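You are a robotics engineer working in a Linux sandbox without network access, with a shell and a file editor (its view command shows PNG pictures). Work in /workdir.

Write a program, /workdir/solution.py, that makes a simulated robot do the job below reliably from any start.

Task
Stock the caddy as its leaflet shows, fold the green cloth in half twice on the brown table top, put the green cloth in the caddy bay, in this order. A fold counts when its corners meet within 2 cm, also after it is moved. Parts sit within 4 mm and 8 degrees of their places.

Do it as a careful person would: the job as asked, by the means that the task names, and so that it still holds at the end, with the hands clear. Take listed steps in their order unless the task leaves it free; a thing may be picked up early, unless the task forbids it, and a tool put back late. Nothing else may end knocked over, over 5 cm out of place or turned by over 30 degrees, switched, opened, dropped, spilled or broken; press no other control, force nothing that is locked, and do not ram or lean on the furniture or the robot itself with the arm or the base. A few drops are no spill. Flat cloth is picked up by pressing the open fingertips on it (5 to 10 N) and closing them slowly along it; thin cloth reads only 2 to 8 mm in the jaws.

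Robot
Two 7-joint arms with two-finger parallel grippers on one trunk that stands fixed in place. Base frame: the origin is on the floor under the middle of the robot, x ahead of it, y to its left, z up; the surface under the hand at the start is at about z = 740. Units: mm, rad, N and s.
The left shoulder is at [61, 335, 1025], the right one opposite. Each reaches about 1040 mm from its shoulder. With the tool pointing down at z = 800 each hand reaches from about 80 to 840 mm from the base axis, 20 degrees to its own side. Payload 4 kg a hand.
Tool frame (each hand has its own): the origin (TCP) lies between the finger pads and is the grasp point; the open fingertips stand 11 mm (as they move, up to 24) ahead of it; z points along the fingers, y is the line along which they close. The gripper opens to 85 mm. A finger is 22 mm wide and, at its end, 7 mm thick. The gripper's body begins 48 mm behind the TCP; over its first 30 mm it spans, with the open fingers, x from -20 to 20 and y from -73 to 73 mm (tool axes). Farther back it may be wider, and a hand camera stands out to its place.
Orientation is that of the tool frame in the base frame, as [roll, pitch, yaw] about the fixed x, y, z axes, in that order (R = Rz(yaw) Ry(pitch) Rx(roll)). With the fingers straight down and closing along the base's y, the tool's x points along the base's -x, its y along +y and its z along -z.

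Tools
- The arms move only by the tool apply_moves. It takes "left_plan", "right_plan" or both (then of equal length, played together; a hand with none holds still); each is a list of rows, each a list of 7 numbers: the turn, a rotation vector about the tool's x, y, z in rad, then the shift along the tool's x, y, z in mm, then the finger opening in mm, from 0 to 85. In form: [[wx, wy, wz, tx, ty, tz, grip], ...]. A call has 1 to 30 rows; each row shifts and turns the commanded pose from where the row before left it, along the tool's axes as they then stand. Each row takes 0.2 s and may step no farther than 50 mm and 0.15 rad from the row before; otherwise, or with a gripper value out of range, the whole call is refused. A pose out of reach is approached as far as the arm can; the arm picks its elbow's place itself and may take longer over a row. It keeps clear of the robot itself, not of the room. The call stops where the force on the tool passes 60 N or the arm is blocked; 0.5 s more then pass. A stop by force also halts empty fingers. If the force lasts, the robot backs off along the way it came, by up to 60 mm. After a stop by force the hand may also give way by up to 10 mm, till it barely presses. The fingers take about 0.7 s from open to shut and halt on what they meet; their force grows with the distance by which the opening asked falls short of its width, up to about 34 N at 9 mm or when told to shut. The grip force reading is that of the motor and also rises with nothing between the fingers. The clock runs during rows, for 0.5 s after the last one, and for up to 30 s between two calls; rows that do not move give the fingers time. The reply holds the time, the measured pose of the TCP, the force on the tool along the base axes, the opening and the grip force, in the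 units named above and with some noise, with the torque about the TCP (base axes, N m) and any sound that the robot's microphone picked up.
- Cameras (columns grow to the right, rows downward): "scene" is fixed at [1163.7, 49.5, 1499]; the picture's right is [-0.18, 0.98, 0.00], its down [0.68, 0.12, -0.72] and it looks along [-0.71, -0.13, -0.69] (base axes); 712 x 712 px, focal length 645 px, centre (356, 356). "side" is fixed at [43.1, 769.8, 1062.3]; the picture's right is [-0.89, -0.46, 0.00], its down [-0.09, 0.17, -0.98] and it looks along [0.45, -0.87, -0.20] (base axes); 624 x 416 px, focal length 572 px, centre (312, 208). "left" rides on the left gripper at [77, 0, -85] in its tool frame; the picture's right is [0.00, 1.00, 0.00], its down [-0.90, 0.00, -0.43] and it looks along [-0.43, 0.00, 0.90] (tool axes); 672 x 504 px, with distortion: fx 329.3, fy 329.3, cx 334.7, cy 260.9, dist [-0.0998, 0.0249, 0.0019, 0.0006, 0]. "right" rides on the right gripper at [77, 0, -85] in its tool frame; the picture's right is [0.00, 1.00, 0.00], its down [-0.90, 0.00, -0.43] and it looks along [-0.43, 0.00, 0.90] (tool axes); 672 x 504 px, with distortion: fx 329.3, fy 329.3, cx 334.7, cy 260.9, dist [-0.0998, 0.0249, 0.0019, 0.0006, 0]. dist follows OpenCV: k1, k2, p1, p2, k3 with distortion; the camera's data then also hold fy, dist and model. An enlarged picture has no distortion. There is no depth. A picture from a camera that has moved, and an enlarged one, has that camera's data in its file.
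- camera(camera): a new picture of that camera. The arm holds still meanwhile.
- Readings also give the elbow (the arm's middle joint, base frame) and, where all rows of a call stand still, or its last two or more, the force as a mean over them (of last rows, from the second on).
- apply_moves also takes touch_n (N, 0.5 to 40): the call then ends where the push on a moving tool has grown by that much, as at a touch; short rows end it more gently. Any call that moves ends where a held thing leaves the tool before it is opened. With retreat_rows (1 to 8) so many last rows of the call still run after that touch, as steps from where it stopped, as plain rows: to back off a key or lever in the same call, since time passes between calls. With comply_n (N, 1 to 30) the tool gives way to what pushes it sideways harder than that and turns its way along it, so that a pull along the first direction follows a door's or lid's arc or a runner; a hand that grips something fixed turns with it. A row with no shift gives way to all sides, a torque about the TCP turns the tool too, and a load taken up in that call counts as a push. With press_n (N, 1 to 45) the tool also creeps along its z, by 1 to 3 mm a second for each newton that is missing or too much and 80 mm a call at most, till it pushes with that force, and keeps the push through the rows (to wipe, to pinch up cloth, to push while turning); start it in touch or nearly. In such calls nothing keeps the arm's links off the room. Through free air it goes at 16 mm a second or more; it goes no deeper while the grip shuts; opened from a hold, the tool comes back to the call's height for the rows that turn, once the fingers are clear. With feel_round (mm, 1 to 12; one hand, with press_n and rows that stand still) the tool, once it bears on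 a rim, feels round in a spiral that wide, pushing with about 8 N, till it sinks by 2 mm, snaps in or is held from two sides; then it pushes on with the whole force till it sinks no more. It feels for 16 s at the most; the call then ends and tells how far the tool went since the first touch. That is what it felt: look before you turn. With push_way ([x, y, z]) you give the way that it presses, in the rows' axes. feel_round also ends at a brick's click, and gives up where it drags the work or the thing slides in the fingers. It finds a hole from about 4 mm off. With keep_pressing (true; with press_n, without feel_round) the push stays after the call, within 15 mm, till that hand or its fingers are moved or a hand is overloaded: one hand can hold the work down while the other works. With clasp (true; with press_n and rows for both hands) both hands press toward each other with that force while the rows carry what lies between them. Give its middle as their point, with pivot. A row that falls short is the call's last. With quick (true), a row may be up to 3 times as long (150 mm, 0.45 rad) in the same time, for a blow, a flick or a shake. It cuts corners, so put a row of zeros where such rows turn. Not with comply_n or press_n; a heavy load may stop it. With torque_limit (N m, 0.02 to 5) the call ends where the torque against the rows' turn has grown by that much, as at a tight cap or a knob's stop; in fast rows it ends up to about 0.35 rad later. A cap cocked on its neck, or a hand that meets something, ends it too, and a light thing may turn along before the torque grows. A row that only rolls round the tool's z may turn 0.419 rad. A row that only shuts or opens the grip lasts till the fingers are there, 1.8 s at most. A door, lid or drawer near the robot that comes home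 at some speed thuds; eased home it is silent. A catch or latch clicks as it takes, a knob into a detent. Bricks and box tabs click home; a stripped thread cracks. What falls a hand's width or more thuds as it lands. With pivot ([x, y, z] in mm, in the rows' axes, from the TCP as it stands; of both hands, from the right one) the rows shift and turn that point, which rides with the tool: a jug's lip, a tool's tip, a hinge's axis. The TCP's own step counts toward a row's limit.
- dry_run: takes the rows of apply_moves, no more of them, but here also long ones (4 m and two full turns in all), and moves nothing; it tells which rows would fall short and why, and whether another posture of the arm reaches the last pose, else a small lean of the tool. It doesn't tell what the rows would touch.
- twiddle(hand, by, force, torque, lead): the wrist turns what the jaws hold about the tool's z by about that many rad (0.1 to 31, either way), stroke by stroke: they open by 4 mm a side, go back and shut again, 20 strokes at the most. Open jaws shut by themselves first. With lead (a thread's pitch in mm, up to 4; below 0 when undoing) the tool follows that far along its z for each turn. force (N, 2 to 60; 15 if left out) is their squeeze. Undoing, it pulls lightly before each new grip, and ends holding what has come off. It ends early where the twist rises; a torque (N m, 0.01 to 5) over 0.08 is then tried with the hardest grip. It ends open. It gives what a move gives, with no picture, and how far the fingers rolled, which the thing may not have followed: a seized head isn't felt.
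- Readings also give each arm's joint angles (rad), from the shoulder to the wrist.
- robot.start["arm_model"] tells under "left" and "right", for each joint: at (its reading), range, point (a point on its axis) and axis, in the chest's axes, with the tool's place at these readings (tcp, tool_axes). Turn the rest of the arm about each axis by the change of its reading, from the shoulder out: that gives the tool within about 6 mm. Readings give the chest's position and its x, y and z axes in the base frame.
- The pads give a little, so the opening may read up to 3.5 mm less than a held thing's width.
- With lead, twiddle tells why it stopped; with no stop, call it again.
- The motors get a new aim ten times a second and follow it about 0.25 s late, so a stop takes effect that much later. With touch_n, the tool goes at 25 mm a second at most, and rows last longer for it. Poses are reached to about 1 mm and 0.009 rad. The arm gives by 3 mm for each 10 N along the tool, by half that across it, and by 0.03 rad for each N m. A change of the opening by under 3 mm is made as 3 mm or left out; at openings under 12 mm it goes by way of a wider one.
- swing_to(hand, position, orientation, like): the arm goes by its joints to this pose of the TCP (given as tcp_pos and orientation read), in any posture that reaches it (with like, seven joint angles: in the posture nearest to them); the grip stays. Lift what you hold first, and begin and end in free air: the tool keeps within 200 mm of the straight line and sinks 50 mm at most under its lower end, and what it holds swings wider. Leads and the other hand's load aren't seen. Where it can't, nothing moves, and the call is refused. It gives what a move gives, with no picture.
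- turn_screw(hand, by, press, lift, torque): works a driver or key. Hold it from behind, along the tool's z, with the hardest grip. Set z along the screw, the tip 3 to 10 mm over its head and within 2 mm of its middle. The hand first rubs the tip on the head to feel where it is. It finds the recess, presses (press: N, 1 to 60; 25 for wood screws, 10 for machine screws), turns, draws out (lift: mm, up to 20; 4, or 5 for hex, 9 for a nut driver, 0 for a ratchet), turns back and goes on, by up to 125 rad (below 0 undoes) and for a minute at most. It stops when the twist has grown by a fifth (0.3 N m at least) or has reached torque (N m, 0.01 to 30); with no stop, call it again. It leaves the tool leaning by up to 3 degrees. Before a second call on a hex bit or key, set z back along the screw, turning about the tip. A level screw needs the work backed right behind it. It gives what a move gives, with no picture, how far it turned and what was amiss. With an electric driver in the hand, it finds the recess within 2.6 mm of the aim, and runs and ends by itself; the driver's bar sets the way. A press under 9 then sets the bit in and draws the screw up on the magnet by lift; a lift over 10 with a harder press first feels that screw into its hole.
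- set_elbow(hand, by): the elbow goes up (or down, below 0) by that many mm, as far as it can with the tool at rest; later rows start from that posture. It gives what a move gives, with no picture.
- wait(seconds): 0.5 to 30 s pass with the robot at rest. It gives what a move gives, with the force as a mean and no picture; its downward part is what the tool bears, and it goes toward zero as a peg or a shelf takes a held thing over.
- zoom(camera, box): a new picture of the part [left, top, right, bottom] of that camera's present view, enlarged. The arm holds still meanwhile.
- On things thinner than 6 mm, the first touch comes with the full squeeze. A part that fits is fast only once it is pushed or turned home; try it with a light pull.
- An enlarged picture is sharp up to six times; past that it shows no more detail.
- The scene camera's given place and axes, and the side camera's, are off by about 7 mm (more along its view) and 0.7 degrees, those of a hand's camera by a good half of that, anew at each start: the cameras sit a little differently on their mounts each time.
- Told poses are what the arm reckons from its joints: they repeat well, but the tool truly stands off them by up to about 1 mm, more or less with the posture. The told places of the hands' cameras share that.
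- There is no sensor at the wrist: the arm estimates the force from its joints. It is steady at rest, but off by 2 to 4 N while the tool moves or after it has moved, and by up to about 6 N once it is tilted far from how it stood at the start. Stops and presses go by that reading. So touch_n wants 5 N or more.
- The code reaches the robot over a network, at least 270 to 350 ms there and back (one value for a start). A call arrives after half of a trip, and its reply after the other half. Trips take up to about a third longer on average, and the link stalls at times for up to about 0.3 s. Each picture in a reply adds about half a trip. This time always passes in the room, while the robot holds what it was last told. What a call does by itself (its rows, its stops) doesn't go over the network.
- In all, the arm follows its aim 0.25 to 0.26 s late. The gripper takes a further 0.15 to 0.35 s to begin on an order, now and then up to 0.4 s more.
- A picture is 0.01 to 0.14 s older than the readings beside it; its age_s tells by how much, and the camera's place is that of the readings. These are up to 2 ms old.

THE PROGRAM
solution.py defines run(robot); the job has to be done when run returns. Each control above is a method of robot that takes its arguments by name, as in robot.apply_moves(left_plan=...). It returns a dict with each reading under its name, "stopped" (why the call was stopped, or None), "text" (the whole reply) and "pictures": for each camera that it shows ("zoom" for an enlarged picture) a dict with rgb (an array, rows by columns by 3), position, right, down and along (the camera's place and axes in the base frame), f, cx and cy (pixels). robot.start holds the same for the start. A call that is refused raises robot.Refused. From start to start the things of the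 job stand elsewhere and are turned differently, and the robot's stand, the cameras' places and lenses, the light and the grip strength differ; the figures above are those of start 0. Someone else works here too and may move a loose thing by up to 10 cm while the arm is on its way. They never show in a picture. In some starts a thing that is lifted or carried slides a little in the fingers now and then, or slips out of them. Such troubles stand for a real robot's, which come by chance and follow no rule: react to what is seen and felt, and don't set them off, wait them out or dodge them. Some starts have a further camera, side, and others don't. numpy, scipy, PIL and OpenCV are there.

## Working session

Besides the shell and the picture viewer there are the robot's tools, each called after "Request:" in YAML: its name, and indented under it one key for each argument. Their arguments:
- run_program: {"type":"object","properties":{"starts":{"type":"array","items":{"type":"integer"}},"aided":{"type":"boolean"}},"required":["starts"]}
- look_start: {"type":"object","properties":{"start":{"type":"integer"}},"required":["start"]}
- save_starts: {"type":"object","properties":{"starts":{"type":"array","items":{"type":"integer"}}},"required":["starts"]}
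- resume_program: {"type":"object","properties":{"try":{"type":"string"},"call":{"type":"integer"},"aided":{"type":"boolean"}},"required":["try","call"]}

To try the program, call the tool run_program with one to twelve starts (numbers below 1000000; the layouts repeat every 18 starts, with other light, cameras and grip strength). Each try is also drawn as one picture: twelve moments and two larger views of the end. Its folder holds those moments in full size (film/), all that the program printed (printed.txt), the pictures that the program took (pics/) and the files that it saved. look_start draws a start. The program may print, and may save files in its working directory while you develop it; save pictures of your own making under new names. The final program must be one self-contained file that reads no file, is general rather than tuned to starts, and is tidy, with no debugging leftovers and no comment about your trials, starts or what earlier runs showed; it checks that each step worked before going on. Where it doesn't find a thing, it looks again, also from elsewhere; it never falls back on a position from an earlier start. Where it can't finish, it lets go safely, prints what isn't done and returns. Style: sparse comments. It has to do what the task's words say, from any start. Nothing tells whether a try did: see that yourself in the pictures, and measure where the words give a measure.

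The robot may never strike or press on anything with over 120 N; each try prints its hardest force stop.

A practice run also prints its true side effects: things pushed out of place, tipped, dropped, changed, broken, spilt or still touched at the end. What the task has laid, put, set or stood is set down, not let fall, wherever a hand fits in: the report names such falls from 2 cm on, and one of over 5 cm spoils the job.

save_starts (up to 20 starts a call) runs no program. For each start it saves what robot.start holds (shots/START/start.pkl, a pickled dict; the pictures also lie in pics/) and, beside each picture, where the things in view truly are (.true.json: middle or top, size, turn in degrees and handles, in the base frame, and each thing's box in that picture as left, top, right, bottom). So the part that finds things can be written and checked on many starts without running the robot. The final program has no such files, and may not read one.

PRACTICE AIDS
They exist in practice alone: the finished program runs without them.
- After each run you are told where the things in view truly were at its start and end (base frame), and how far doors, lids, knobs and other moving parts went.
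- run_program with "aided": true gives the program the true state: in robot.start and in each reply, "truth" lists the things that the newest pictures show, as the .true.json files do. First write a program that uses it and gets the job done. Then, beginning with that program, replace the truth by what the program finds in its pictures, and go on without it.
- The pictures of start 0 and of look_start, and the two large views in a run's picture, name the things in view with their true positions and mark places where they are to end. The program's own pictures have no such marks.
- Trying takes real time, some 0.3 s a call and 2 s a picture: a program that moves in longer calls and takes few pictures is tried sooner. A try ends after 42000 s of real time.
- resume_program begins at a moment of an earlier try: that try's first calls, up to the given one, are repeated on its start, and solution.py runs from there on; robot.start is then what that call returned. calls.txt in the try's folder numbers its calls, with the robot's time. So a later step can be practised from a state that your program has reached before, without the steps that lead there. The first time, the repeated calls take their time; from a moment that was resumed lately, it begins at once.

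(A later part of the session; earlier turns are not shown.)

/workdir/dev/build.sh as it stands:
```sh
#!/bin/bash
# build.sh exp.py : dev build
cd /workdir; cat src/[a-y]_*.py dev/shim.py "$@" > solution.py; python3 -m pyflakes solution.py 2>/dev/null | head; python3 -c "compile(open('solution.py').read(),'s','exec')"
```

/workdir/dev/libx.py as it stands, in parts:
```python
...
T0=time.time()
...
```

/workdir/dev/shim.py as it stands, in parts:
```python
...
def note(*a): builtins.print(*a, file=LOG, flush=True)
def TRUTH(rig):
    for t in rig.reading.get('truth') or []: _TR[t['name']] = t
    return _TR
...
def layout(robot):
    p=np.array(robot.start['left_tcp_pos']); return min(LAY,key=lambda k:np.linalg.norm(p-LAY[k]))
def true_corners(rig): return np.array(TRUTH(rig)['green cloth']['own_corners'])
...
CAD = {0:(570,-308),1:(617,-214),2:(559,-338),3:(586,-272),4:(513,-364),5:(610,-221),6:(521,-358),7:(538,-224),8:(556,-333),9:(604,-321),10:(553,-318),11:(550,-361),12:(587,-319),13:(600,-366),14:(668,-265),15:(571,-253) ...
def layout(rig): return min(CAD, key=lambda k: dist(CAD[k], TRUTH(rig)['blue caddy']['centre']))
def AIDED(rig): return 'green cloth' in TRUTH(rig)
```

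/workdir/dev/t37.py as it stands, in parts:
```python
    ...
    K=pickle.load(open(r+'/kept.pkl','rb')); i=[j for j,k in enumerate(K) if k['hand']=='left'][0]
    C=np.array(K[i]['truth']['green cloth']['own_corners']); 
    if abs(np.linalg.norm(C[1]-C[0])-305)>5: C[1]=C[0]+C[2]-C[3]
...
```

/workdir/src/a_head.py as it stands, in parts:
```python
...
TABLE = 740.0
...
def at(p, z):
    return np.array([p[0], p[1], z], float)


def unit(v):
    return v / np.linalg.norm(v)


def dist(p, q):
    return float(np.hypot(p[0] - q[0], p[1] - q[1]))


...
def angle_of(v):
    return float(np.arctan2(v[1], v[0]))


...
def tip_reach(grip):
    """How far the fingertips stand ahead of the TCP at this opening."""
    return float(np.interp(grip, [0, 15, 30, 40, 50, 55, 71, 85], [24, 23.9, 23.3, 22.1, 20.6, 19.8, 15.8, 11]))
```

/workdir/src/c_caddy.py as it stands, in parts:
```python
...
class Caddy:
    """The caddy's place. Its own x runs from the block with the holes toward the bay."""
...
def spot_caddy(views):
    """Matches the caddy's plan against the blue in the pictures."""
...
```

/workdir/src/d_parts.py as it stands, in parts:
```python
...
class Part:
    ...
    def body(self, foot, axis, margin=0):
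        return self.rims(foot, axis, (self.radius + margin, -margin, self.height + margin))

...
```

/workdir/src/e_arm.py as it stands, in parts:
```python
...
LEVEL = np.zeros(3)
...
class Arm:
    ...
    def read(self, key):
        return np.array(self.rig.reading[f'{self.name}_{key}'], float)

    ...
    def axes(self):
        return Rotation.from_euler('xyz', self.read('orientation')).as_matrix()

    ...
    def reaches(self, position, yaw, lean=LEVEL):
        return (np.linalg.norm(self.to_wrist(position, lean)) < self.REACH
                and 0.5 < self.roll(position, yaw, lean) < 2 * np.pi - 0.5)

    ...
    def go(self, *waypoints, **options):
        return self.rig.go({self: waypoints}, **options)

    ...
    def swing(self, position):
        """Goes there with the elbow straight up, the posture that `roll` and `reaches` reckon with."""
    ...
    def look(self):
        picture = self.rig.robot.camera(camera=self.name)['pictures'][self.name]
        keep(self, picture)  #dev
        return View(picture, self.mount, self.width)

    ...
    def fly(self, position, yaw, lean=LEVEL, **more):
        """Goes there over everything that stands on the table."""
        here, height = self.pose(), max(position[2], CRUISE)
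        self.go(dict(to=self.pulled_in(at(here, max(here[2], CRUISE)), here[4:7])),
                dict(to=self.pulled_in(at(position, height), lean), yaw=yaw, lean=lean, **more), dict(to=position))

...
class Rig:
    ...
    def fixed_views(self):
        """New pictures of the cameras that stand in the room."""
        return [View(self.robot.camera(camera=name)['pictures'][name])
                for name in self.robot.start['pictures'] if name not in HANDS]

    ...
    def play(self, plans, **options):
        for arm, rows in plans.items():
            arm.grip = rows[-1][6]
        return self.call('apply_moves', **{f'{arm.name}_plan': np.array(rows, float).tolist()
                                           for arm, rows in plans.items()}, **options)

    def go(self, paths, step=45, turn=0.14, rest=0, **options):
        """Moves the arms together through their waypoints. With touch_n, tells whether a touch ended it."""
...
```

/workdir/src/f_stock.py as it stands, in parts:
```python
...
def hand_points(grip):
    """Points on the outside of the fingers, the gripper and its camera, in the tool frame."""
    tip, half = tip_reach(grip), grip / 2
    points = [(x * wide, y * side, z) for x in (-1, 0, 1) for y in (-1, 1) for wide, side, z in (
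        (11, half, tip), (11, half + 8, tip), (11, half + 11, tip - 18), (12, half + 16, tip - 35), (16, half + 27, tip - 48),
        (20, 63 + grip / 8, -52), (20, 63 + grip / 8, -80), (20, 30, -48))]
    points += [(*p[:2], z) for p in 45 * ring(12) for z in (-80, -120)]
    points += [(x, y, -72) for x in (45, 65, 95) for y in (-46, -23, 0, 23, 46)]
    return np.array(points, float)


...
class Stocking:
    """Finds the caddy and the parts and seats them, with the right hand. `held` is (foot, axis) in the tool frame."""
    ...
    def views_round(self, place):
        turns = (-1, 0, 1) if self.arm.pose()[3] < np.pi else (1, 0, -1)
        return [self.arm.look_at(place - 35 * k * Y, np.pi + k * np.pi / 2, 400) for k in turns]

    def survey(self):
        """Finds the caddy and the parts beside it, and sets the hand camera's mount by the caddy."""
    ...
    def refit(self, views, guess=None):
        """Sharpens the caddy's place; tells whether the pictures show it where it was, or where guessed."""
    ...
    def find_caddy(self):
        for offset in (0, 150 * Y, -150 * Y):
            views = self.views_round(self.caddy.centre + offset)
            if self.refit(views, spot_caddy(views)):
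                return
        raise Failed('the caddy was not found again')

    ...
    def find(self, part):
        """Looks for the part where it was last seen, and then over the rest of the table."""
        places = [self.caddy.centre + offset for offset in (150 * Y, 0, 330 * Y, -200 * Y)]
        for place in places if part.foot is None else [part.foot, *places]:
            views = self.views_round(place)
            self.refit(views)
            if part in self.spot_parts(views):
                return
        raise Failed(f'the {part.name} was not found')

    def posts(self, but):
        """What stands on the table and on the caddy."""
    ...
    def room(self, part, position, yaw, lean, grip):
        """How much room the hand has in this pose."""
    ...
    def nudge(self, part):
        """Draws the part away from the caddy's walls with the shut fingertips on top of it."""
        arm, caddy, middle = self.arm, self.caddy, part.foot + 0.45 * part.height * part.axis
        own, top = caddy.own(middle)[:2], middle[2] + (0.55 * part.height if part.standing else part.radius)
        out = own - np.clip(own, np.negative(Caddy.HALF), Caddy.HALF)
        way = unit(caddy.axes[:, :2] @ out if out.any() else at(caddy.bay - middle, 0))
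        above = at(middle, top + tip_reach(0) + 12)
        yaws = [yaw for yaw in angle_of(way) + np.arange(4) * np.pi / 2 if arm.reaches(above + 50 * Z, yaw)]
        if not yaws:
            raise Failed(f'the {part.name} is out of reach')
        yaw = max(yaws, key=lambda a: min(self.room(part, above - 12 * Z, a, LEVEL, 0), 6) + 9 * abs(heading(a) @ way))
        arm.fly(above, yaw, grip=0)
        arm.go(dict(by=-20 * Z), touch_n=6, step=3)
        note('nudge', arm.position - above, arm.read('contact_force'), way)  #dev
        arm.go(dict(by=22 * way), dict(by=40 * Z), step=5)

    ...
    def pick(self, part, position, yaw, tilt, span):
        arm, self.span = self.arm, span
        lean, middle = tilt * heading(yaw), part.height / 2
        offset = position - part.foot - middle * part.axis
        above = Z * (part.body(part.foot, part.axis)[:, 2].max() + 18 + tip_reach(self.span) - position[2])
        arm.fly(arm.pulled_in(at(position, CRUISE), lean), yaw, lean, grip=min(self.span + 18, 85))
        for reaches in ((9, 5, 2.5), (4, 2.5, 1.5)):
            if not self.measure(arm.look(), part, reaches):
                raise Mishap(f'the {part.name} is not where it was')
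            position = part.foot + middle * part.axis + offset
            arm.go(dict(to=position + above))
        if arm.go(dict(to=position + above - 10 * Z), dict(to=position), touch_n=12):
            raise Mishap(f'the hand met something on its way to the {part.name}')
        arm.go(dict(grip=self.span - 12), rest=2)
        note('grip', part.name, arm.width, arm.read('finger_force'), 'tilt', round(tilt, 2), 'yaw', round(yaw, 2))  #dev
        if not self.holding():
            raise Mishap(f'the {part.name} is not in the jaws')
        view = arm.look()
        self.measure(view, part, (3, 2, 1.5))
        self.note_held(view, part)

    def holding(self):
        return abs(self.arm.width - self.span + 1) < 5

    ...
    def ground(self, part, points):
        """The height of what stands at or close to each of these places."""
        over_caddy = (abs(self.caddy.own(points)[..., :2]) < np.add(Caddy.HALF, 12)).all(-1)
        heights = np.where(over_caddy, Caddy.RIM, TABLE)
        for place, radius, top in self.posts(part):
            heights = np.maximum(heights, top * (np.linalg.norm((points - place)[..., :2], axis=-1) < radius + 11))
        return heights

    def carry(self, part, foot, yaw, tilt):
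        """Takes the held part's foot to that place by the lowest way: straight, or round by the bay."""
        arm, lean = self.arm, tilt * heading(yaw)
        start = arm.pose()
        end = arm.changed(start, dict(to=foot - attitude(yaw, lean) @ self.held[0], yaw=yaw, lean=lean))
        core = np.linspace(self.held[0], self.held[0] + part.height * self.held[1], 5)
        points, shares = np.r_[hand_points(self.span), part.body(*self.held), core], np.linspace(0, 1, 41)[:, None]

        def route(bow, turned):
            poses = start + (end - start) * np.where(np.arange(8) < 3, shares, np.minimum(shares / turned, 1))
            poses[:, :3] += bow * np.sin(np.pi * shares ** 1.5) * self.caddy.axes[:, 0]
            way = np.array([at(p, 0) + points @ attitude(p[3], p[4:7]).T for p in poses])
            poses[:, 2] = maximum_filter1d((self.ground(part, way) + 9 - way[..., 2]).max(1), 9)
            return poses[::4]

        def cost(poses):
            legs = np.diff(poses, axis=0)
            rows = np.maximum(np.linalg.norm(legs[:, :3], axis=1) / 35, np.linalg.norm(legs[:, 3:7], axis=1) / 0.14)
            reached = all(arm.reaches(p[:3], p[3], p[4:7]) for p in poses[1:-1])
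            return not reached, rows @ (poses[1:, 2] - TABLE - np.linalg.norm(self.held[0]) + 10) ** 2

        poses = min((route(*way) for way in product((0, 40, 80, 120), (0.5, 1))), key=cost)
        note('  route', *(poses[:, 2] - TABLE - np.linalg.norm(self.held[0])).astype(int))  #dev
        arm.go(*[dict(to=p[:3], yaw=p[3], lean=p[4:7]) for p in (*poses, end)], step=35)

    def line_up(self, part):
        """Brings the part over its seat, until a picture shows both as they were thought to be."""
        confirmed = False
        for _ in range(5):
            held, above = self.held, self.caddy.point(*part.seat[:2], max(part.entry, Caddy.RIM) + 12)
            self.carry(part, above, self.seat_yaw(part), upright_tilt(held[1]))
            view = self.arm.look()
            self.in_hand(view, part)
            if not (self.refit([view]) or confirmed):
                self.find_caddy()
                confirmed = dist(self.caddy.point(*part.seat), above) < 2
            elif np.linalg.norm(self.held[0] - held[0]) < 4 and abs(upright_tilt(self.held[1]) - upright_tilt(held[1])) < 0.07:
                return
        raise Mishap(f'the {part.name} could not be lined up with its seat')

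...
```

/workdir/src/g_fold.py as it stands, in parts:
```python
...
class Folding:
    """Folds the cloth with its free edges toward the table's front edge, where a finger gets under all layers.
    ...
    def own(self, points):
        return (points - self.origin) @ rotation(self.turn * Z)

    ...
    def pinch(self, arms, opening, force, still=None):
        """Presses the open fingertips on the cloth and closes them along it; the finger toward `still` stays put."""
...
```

View /workdir/dev/a.png

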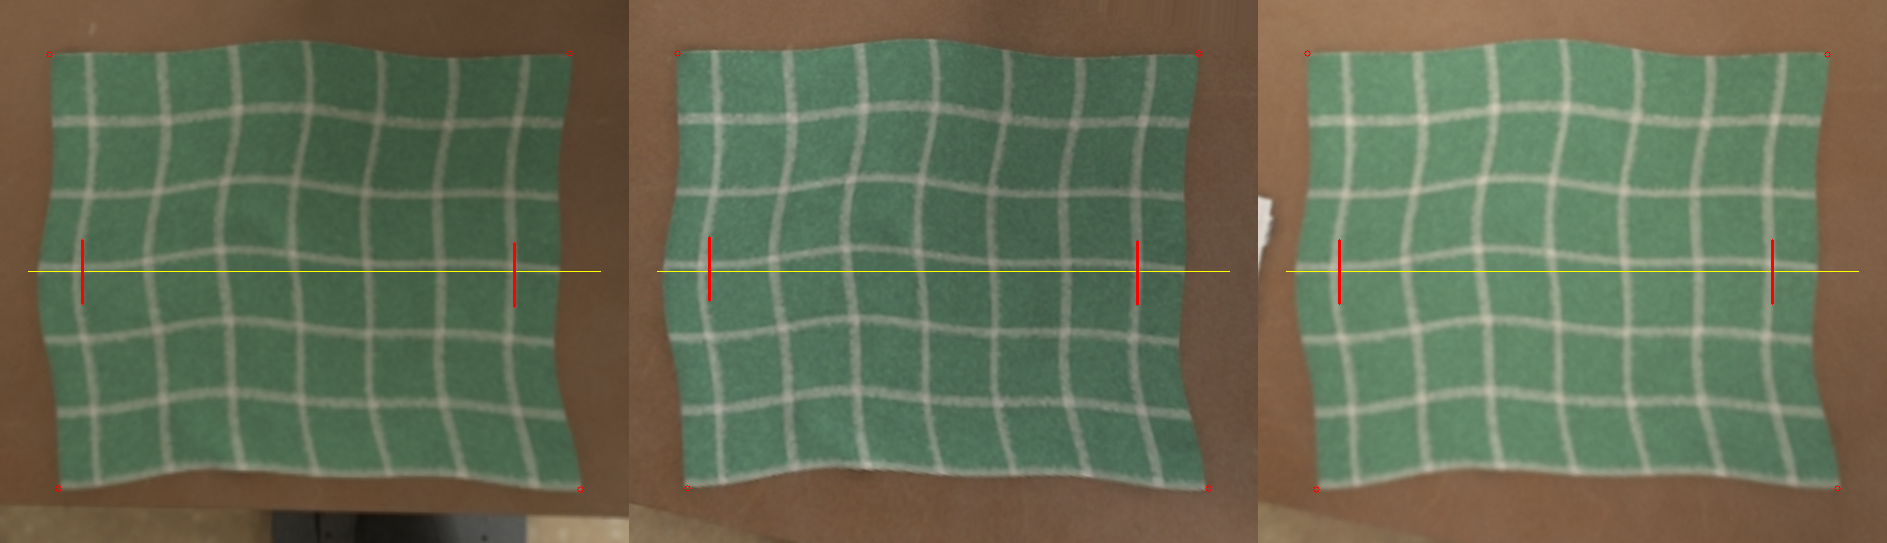

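```bash
cd /workdir; python3 - <<'E'
def sub(f,a,b):
    s=open(f).read(); assert s.count(a)==1,(f,a,s.count(a)); open(f,'w').write(s.replace(a,b))
f='src/f_stock.py'
sub(f,'''            views = self.views_round(place)
            self.refit(views)
''','''            views = self.views_round(place)
            if not (self.refit(views) or self.refit(views, spot_caddy(views))):
                self.find_caddy()
''')
sub(f,'''        own, top = caddy.own(middle)[:2], middle[2] + (0.55 * part.height if part.standing else part.radius)
''','''        own, top = caddy.own(middle)[:2], middle[2] + (0.55 * part.height if part.standing else part.radius)
        high = part.body(part.foot, part.axis)[:, 2].max() + 25 - top
''')
sub(f,'''        above = at(middle, top + tip_reach(0) + 12)
        yaws = [yaw for yaw in angle_of(way) + np.arange(4) * np.pi / 2 if arm.reaches(above + 50 * Z, yaw)]''','''        goal = at(middle, top + tip_reach(0))
        yaws = [yaw for yaw in angle_of(way) + np.arange(4) * np.pi / 2 if arm.reaches(goal + 65 * Z, yaw)]''')
sub(f,'''self.room(part, above - 12 * Z, a, LEVEL, 0)''','''self.room(part, goal, a, LEVEL, 0)''')
sub(f,'''        arm.fly(above, yaw, grip=0)
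        arm.go(dict(by=-20 * Z), touch_n=6, step=3)
        note('nudge', arm.position - above,''','''        arm.fly(goal + high * Z, yaw, grip=0)
        arm.go(dict(to=goal - 8 * Z), touch_n=6, step=3)
        note('nudge', arm.position - goal,''')
sub(f,"arm.go(dict(grip=self.span - 12), rest=2)","arm.go(dict(grip=self.span - 7), rest=2)")
sub(f,"return abs(self.arm.width - self.span + 1) < 5","return -4.5 < self.arm.width - self.span < 4")
sub(f,'''        """The height of what stands at or close to each of these places."""
        over_caddy = (abs(self.caddy.own(points)[..., :2]) < np.add(Caddy.HALF, 12)).all(-1)
        heights = np.where(over_caddy, Caddy.RIM, TABLE)
        for place, radius, top in self.posts(part):
            heights = np.maximum(heights, top * (np.linalg.norm((points - place)[..., :2], axis=-1) < radius + 11))
''','''        """The least height at which to pass each of these places."""
        over_caddy = (abs(self.caddy.own(points)[..., :2]) < np.add(Caddy.HALF, 12)).all(-1)
        heights = np.where(over_caddy, Caddy.RIM + self.LEEWAY, TABLE + 9)
        for place, radius, top in self.posts(part):
            near = np.linalg.norm((points - place)[..., :2], axis=-1) < radius + 11
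            heights = np.maximum(heights, (top + self.LEEWAY) * near)
''')
sub(f,"(self.ground(part, way) + 9 - way[..., 2])","(self.ground(part, way) - way[..., 2])")
sub(f,"product((0, 40, 80, 120), (0.5, 1))","product((0, 40, 80, 120, 160), (0.5, 1))")
sub(f,"max(part.entry, Caddy.RIM) + 12)","max(part.entry, Caddy.RIM) + self.LEEWAY)")
sub(f,'''in the tool frame."""

    def __init__(self, rig):''','''in the tool frame."""
    LEEWAY = 18  # Room under a carried part: enough if it slides in the fingers, little to fall if it slips out.

    def __init__(self, rig):''')
E
cat > dev/x9.py <<'E'
def run(robot):
    rig = Rig(robot); L, R = rig.left, rig.right
    k = layout(rig); rng = np.random.default_rng(k + 100)
    try:
        L.swing(L.home); R.swing(R.home)
        st = Stocking(rig); t = TRUTH(rig)['blue caddy']; st.caddy = Caddy(*t['centre'][:2], np.radians(t['yaw'] + 90))
        J = Folding(rig, st); sheet, corners = J.survey()
        sides = {L: 1, R: -1}
        cells = list(product((38, 45, 52, 60), (6, 10))); rng.shuffle(cells)
        for n, (opening, force) in enumerate(cells + cells[:4]):
            if time.time() - T0 > 3200: break
            C = true_corners(rig); ac = unit(at(C[2:].mean(0) - C[:2].mean(0), 0)); inw = np.cross(ac, Z)
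            mids = {L: C[2:].mean(0), R: C[:2].mean(0)}; offs = {a: rng.choice([-8, -4, 0, 4, 8]) for a in sides}
            lens = {L: dist(C[2], C[3]), R: dist(C[0], C[1])}
            grips = {a: mids[a] + (3 + offs[a]) * inw + (-19 if a is L else 44) * ac for a in sides}
            if n == 0:
                for a in sides: a.fly(at(grips[a], 860), angle_of(-ac), grip=opening)
            rig.go({a: [dict(tip=at(grips[a], z), yaw=angle_of(-ac), grip=opening) for z in (790, 770, 745)] for a in sides})
            rig.play({a: [[0] * 6 + [opening]] * 3 for a in sides}, press_n=force)
            mom = {a: (a.read('moment') @ ac * 1000, a.axes[2, 1] * 1000 * np.sign(a.axes[:, 1] @ inw)) for a in sides}
            J.pinch(sides, opening, force)
            def state():
                C = true_corners(rig)
                return {L: [(C[2:].mean(0) - L.position) @ inw, dist(C[2], C[3])], R: [(C[:2].mean(0) - R.position) @ inw, dist(C[0], C[1])]}
            s1 = state()
            rig.go({a: [dict(by=28 * Z)] for a in sides}, step=25)
            s2 = state(); w = {a: a.width for a in sides}
            L.look(); R.look()
            rig.go({a: [dict(by=-28 * Z)] for a in sides}, step=25)
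            rig.play({a: [[0] * 7] * 2 for a in sides}, press_n=7)
            widths = [0, *range(14, opening + 21, 8)]
            rig.play({a: [[0, 0, 0, 0, 0, tip_reach(p) - tip_reach(q) - 0.01, q] for p, q in zip(widths, widths[1:])] + [[0] * 6 + [widths[-1]]] * 2 for a in sides}, press_n=7)
            rig.play({a: [[0, 0, 0, 0, 0, -10, widths[-1]]] for a in sides})
            rig.go({a: [dict(by=25 * Z)] for a in sides})
            s3 = state()
            for a in sides: note('TRIAL', n, a.name, opening, force, offs[a], *np.round([lens[a], *mom[a], *s1[a], *s2[a], w[a], s3[a][1], TRUTH(rig)['green cloth']['top_z']], 1), round(time.time() - T0))
    except Exception as e:
        import traceback; note('ERR', repr(e), traceback.format_exc()); rig.fixed_views()
E
dev/build.sh dev/x9.py
```

```text
(no output)
```

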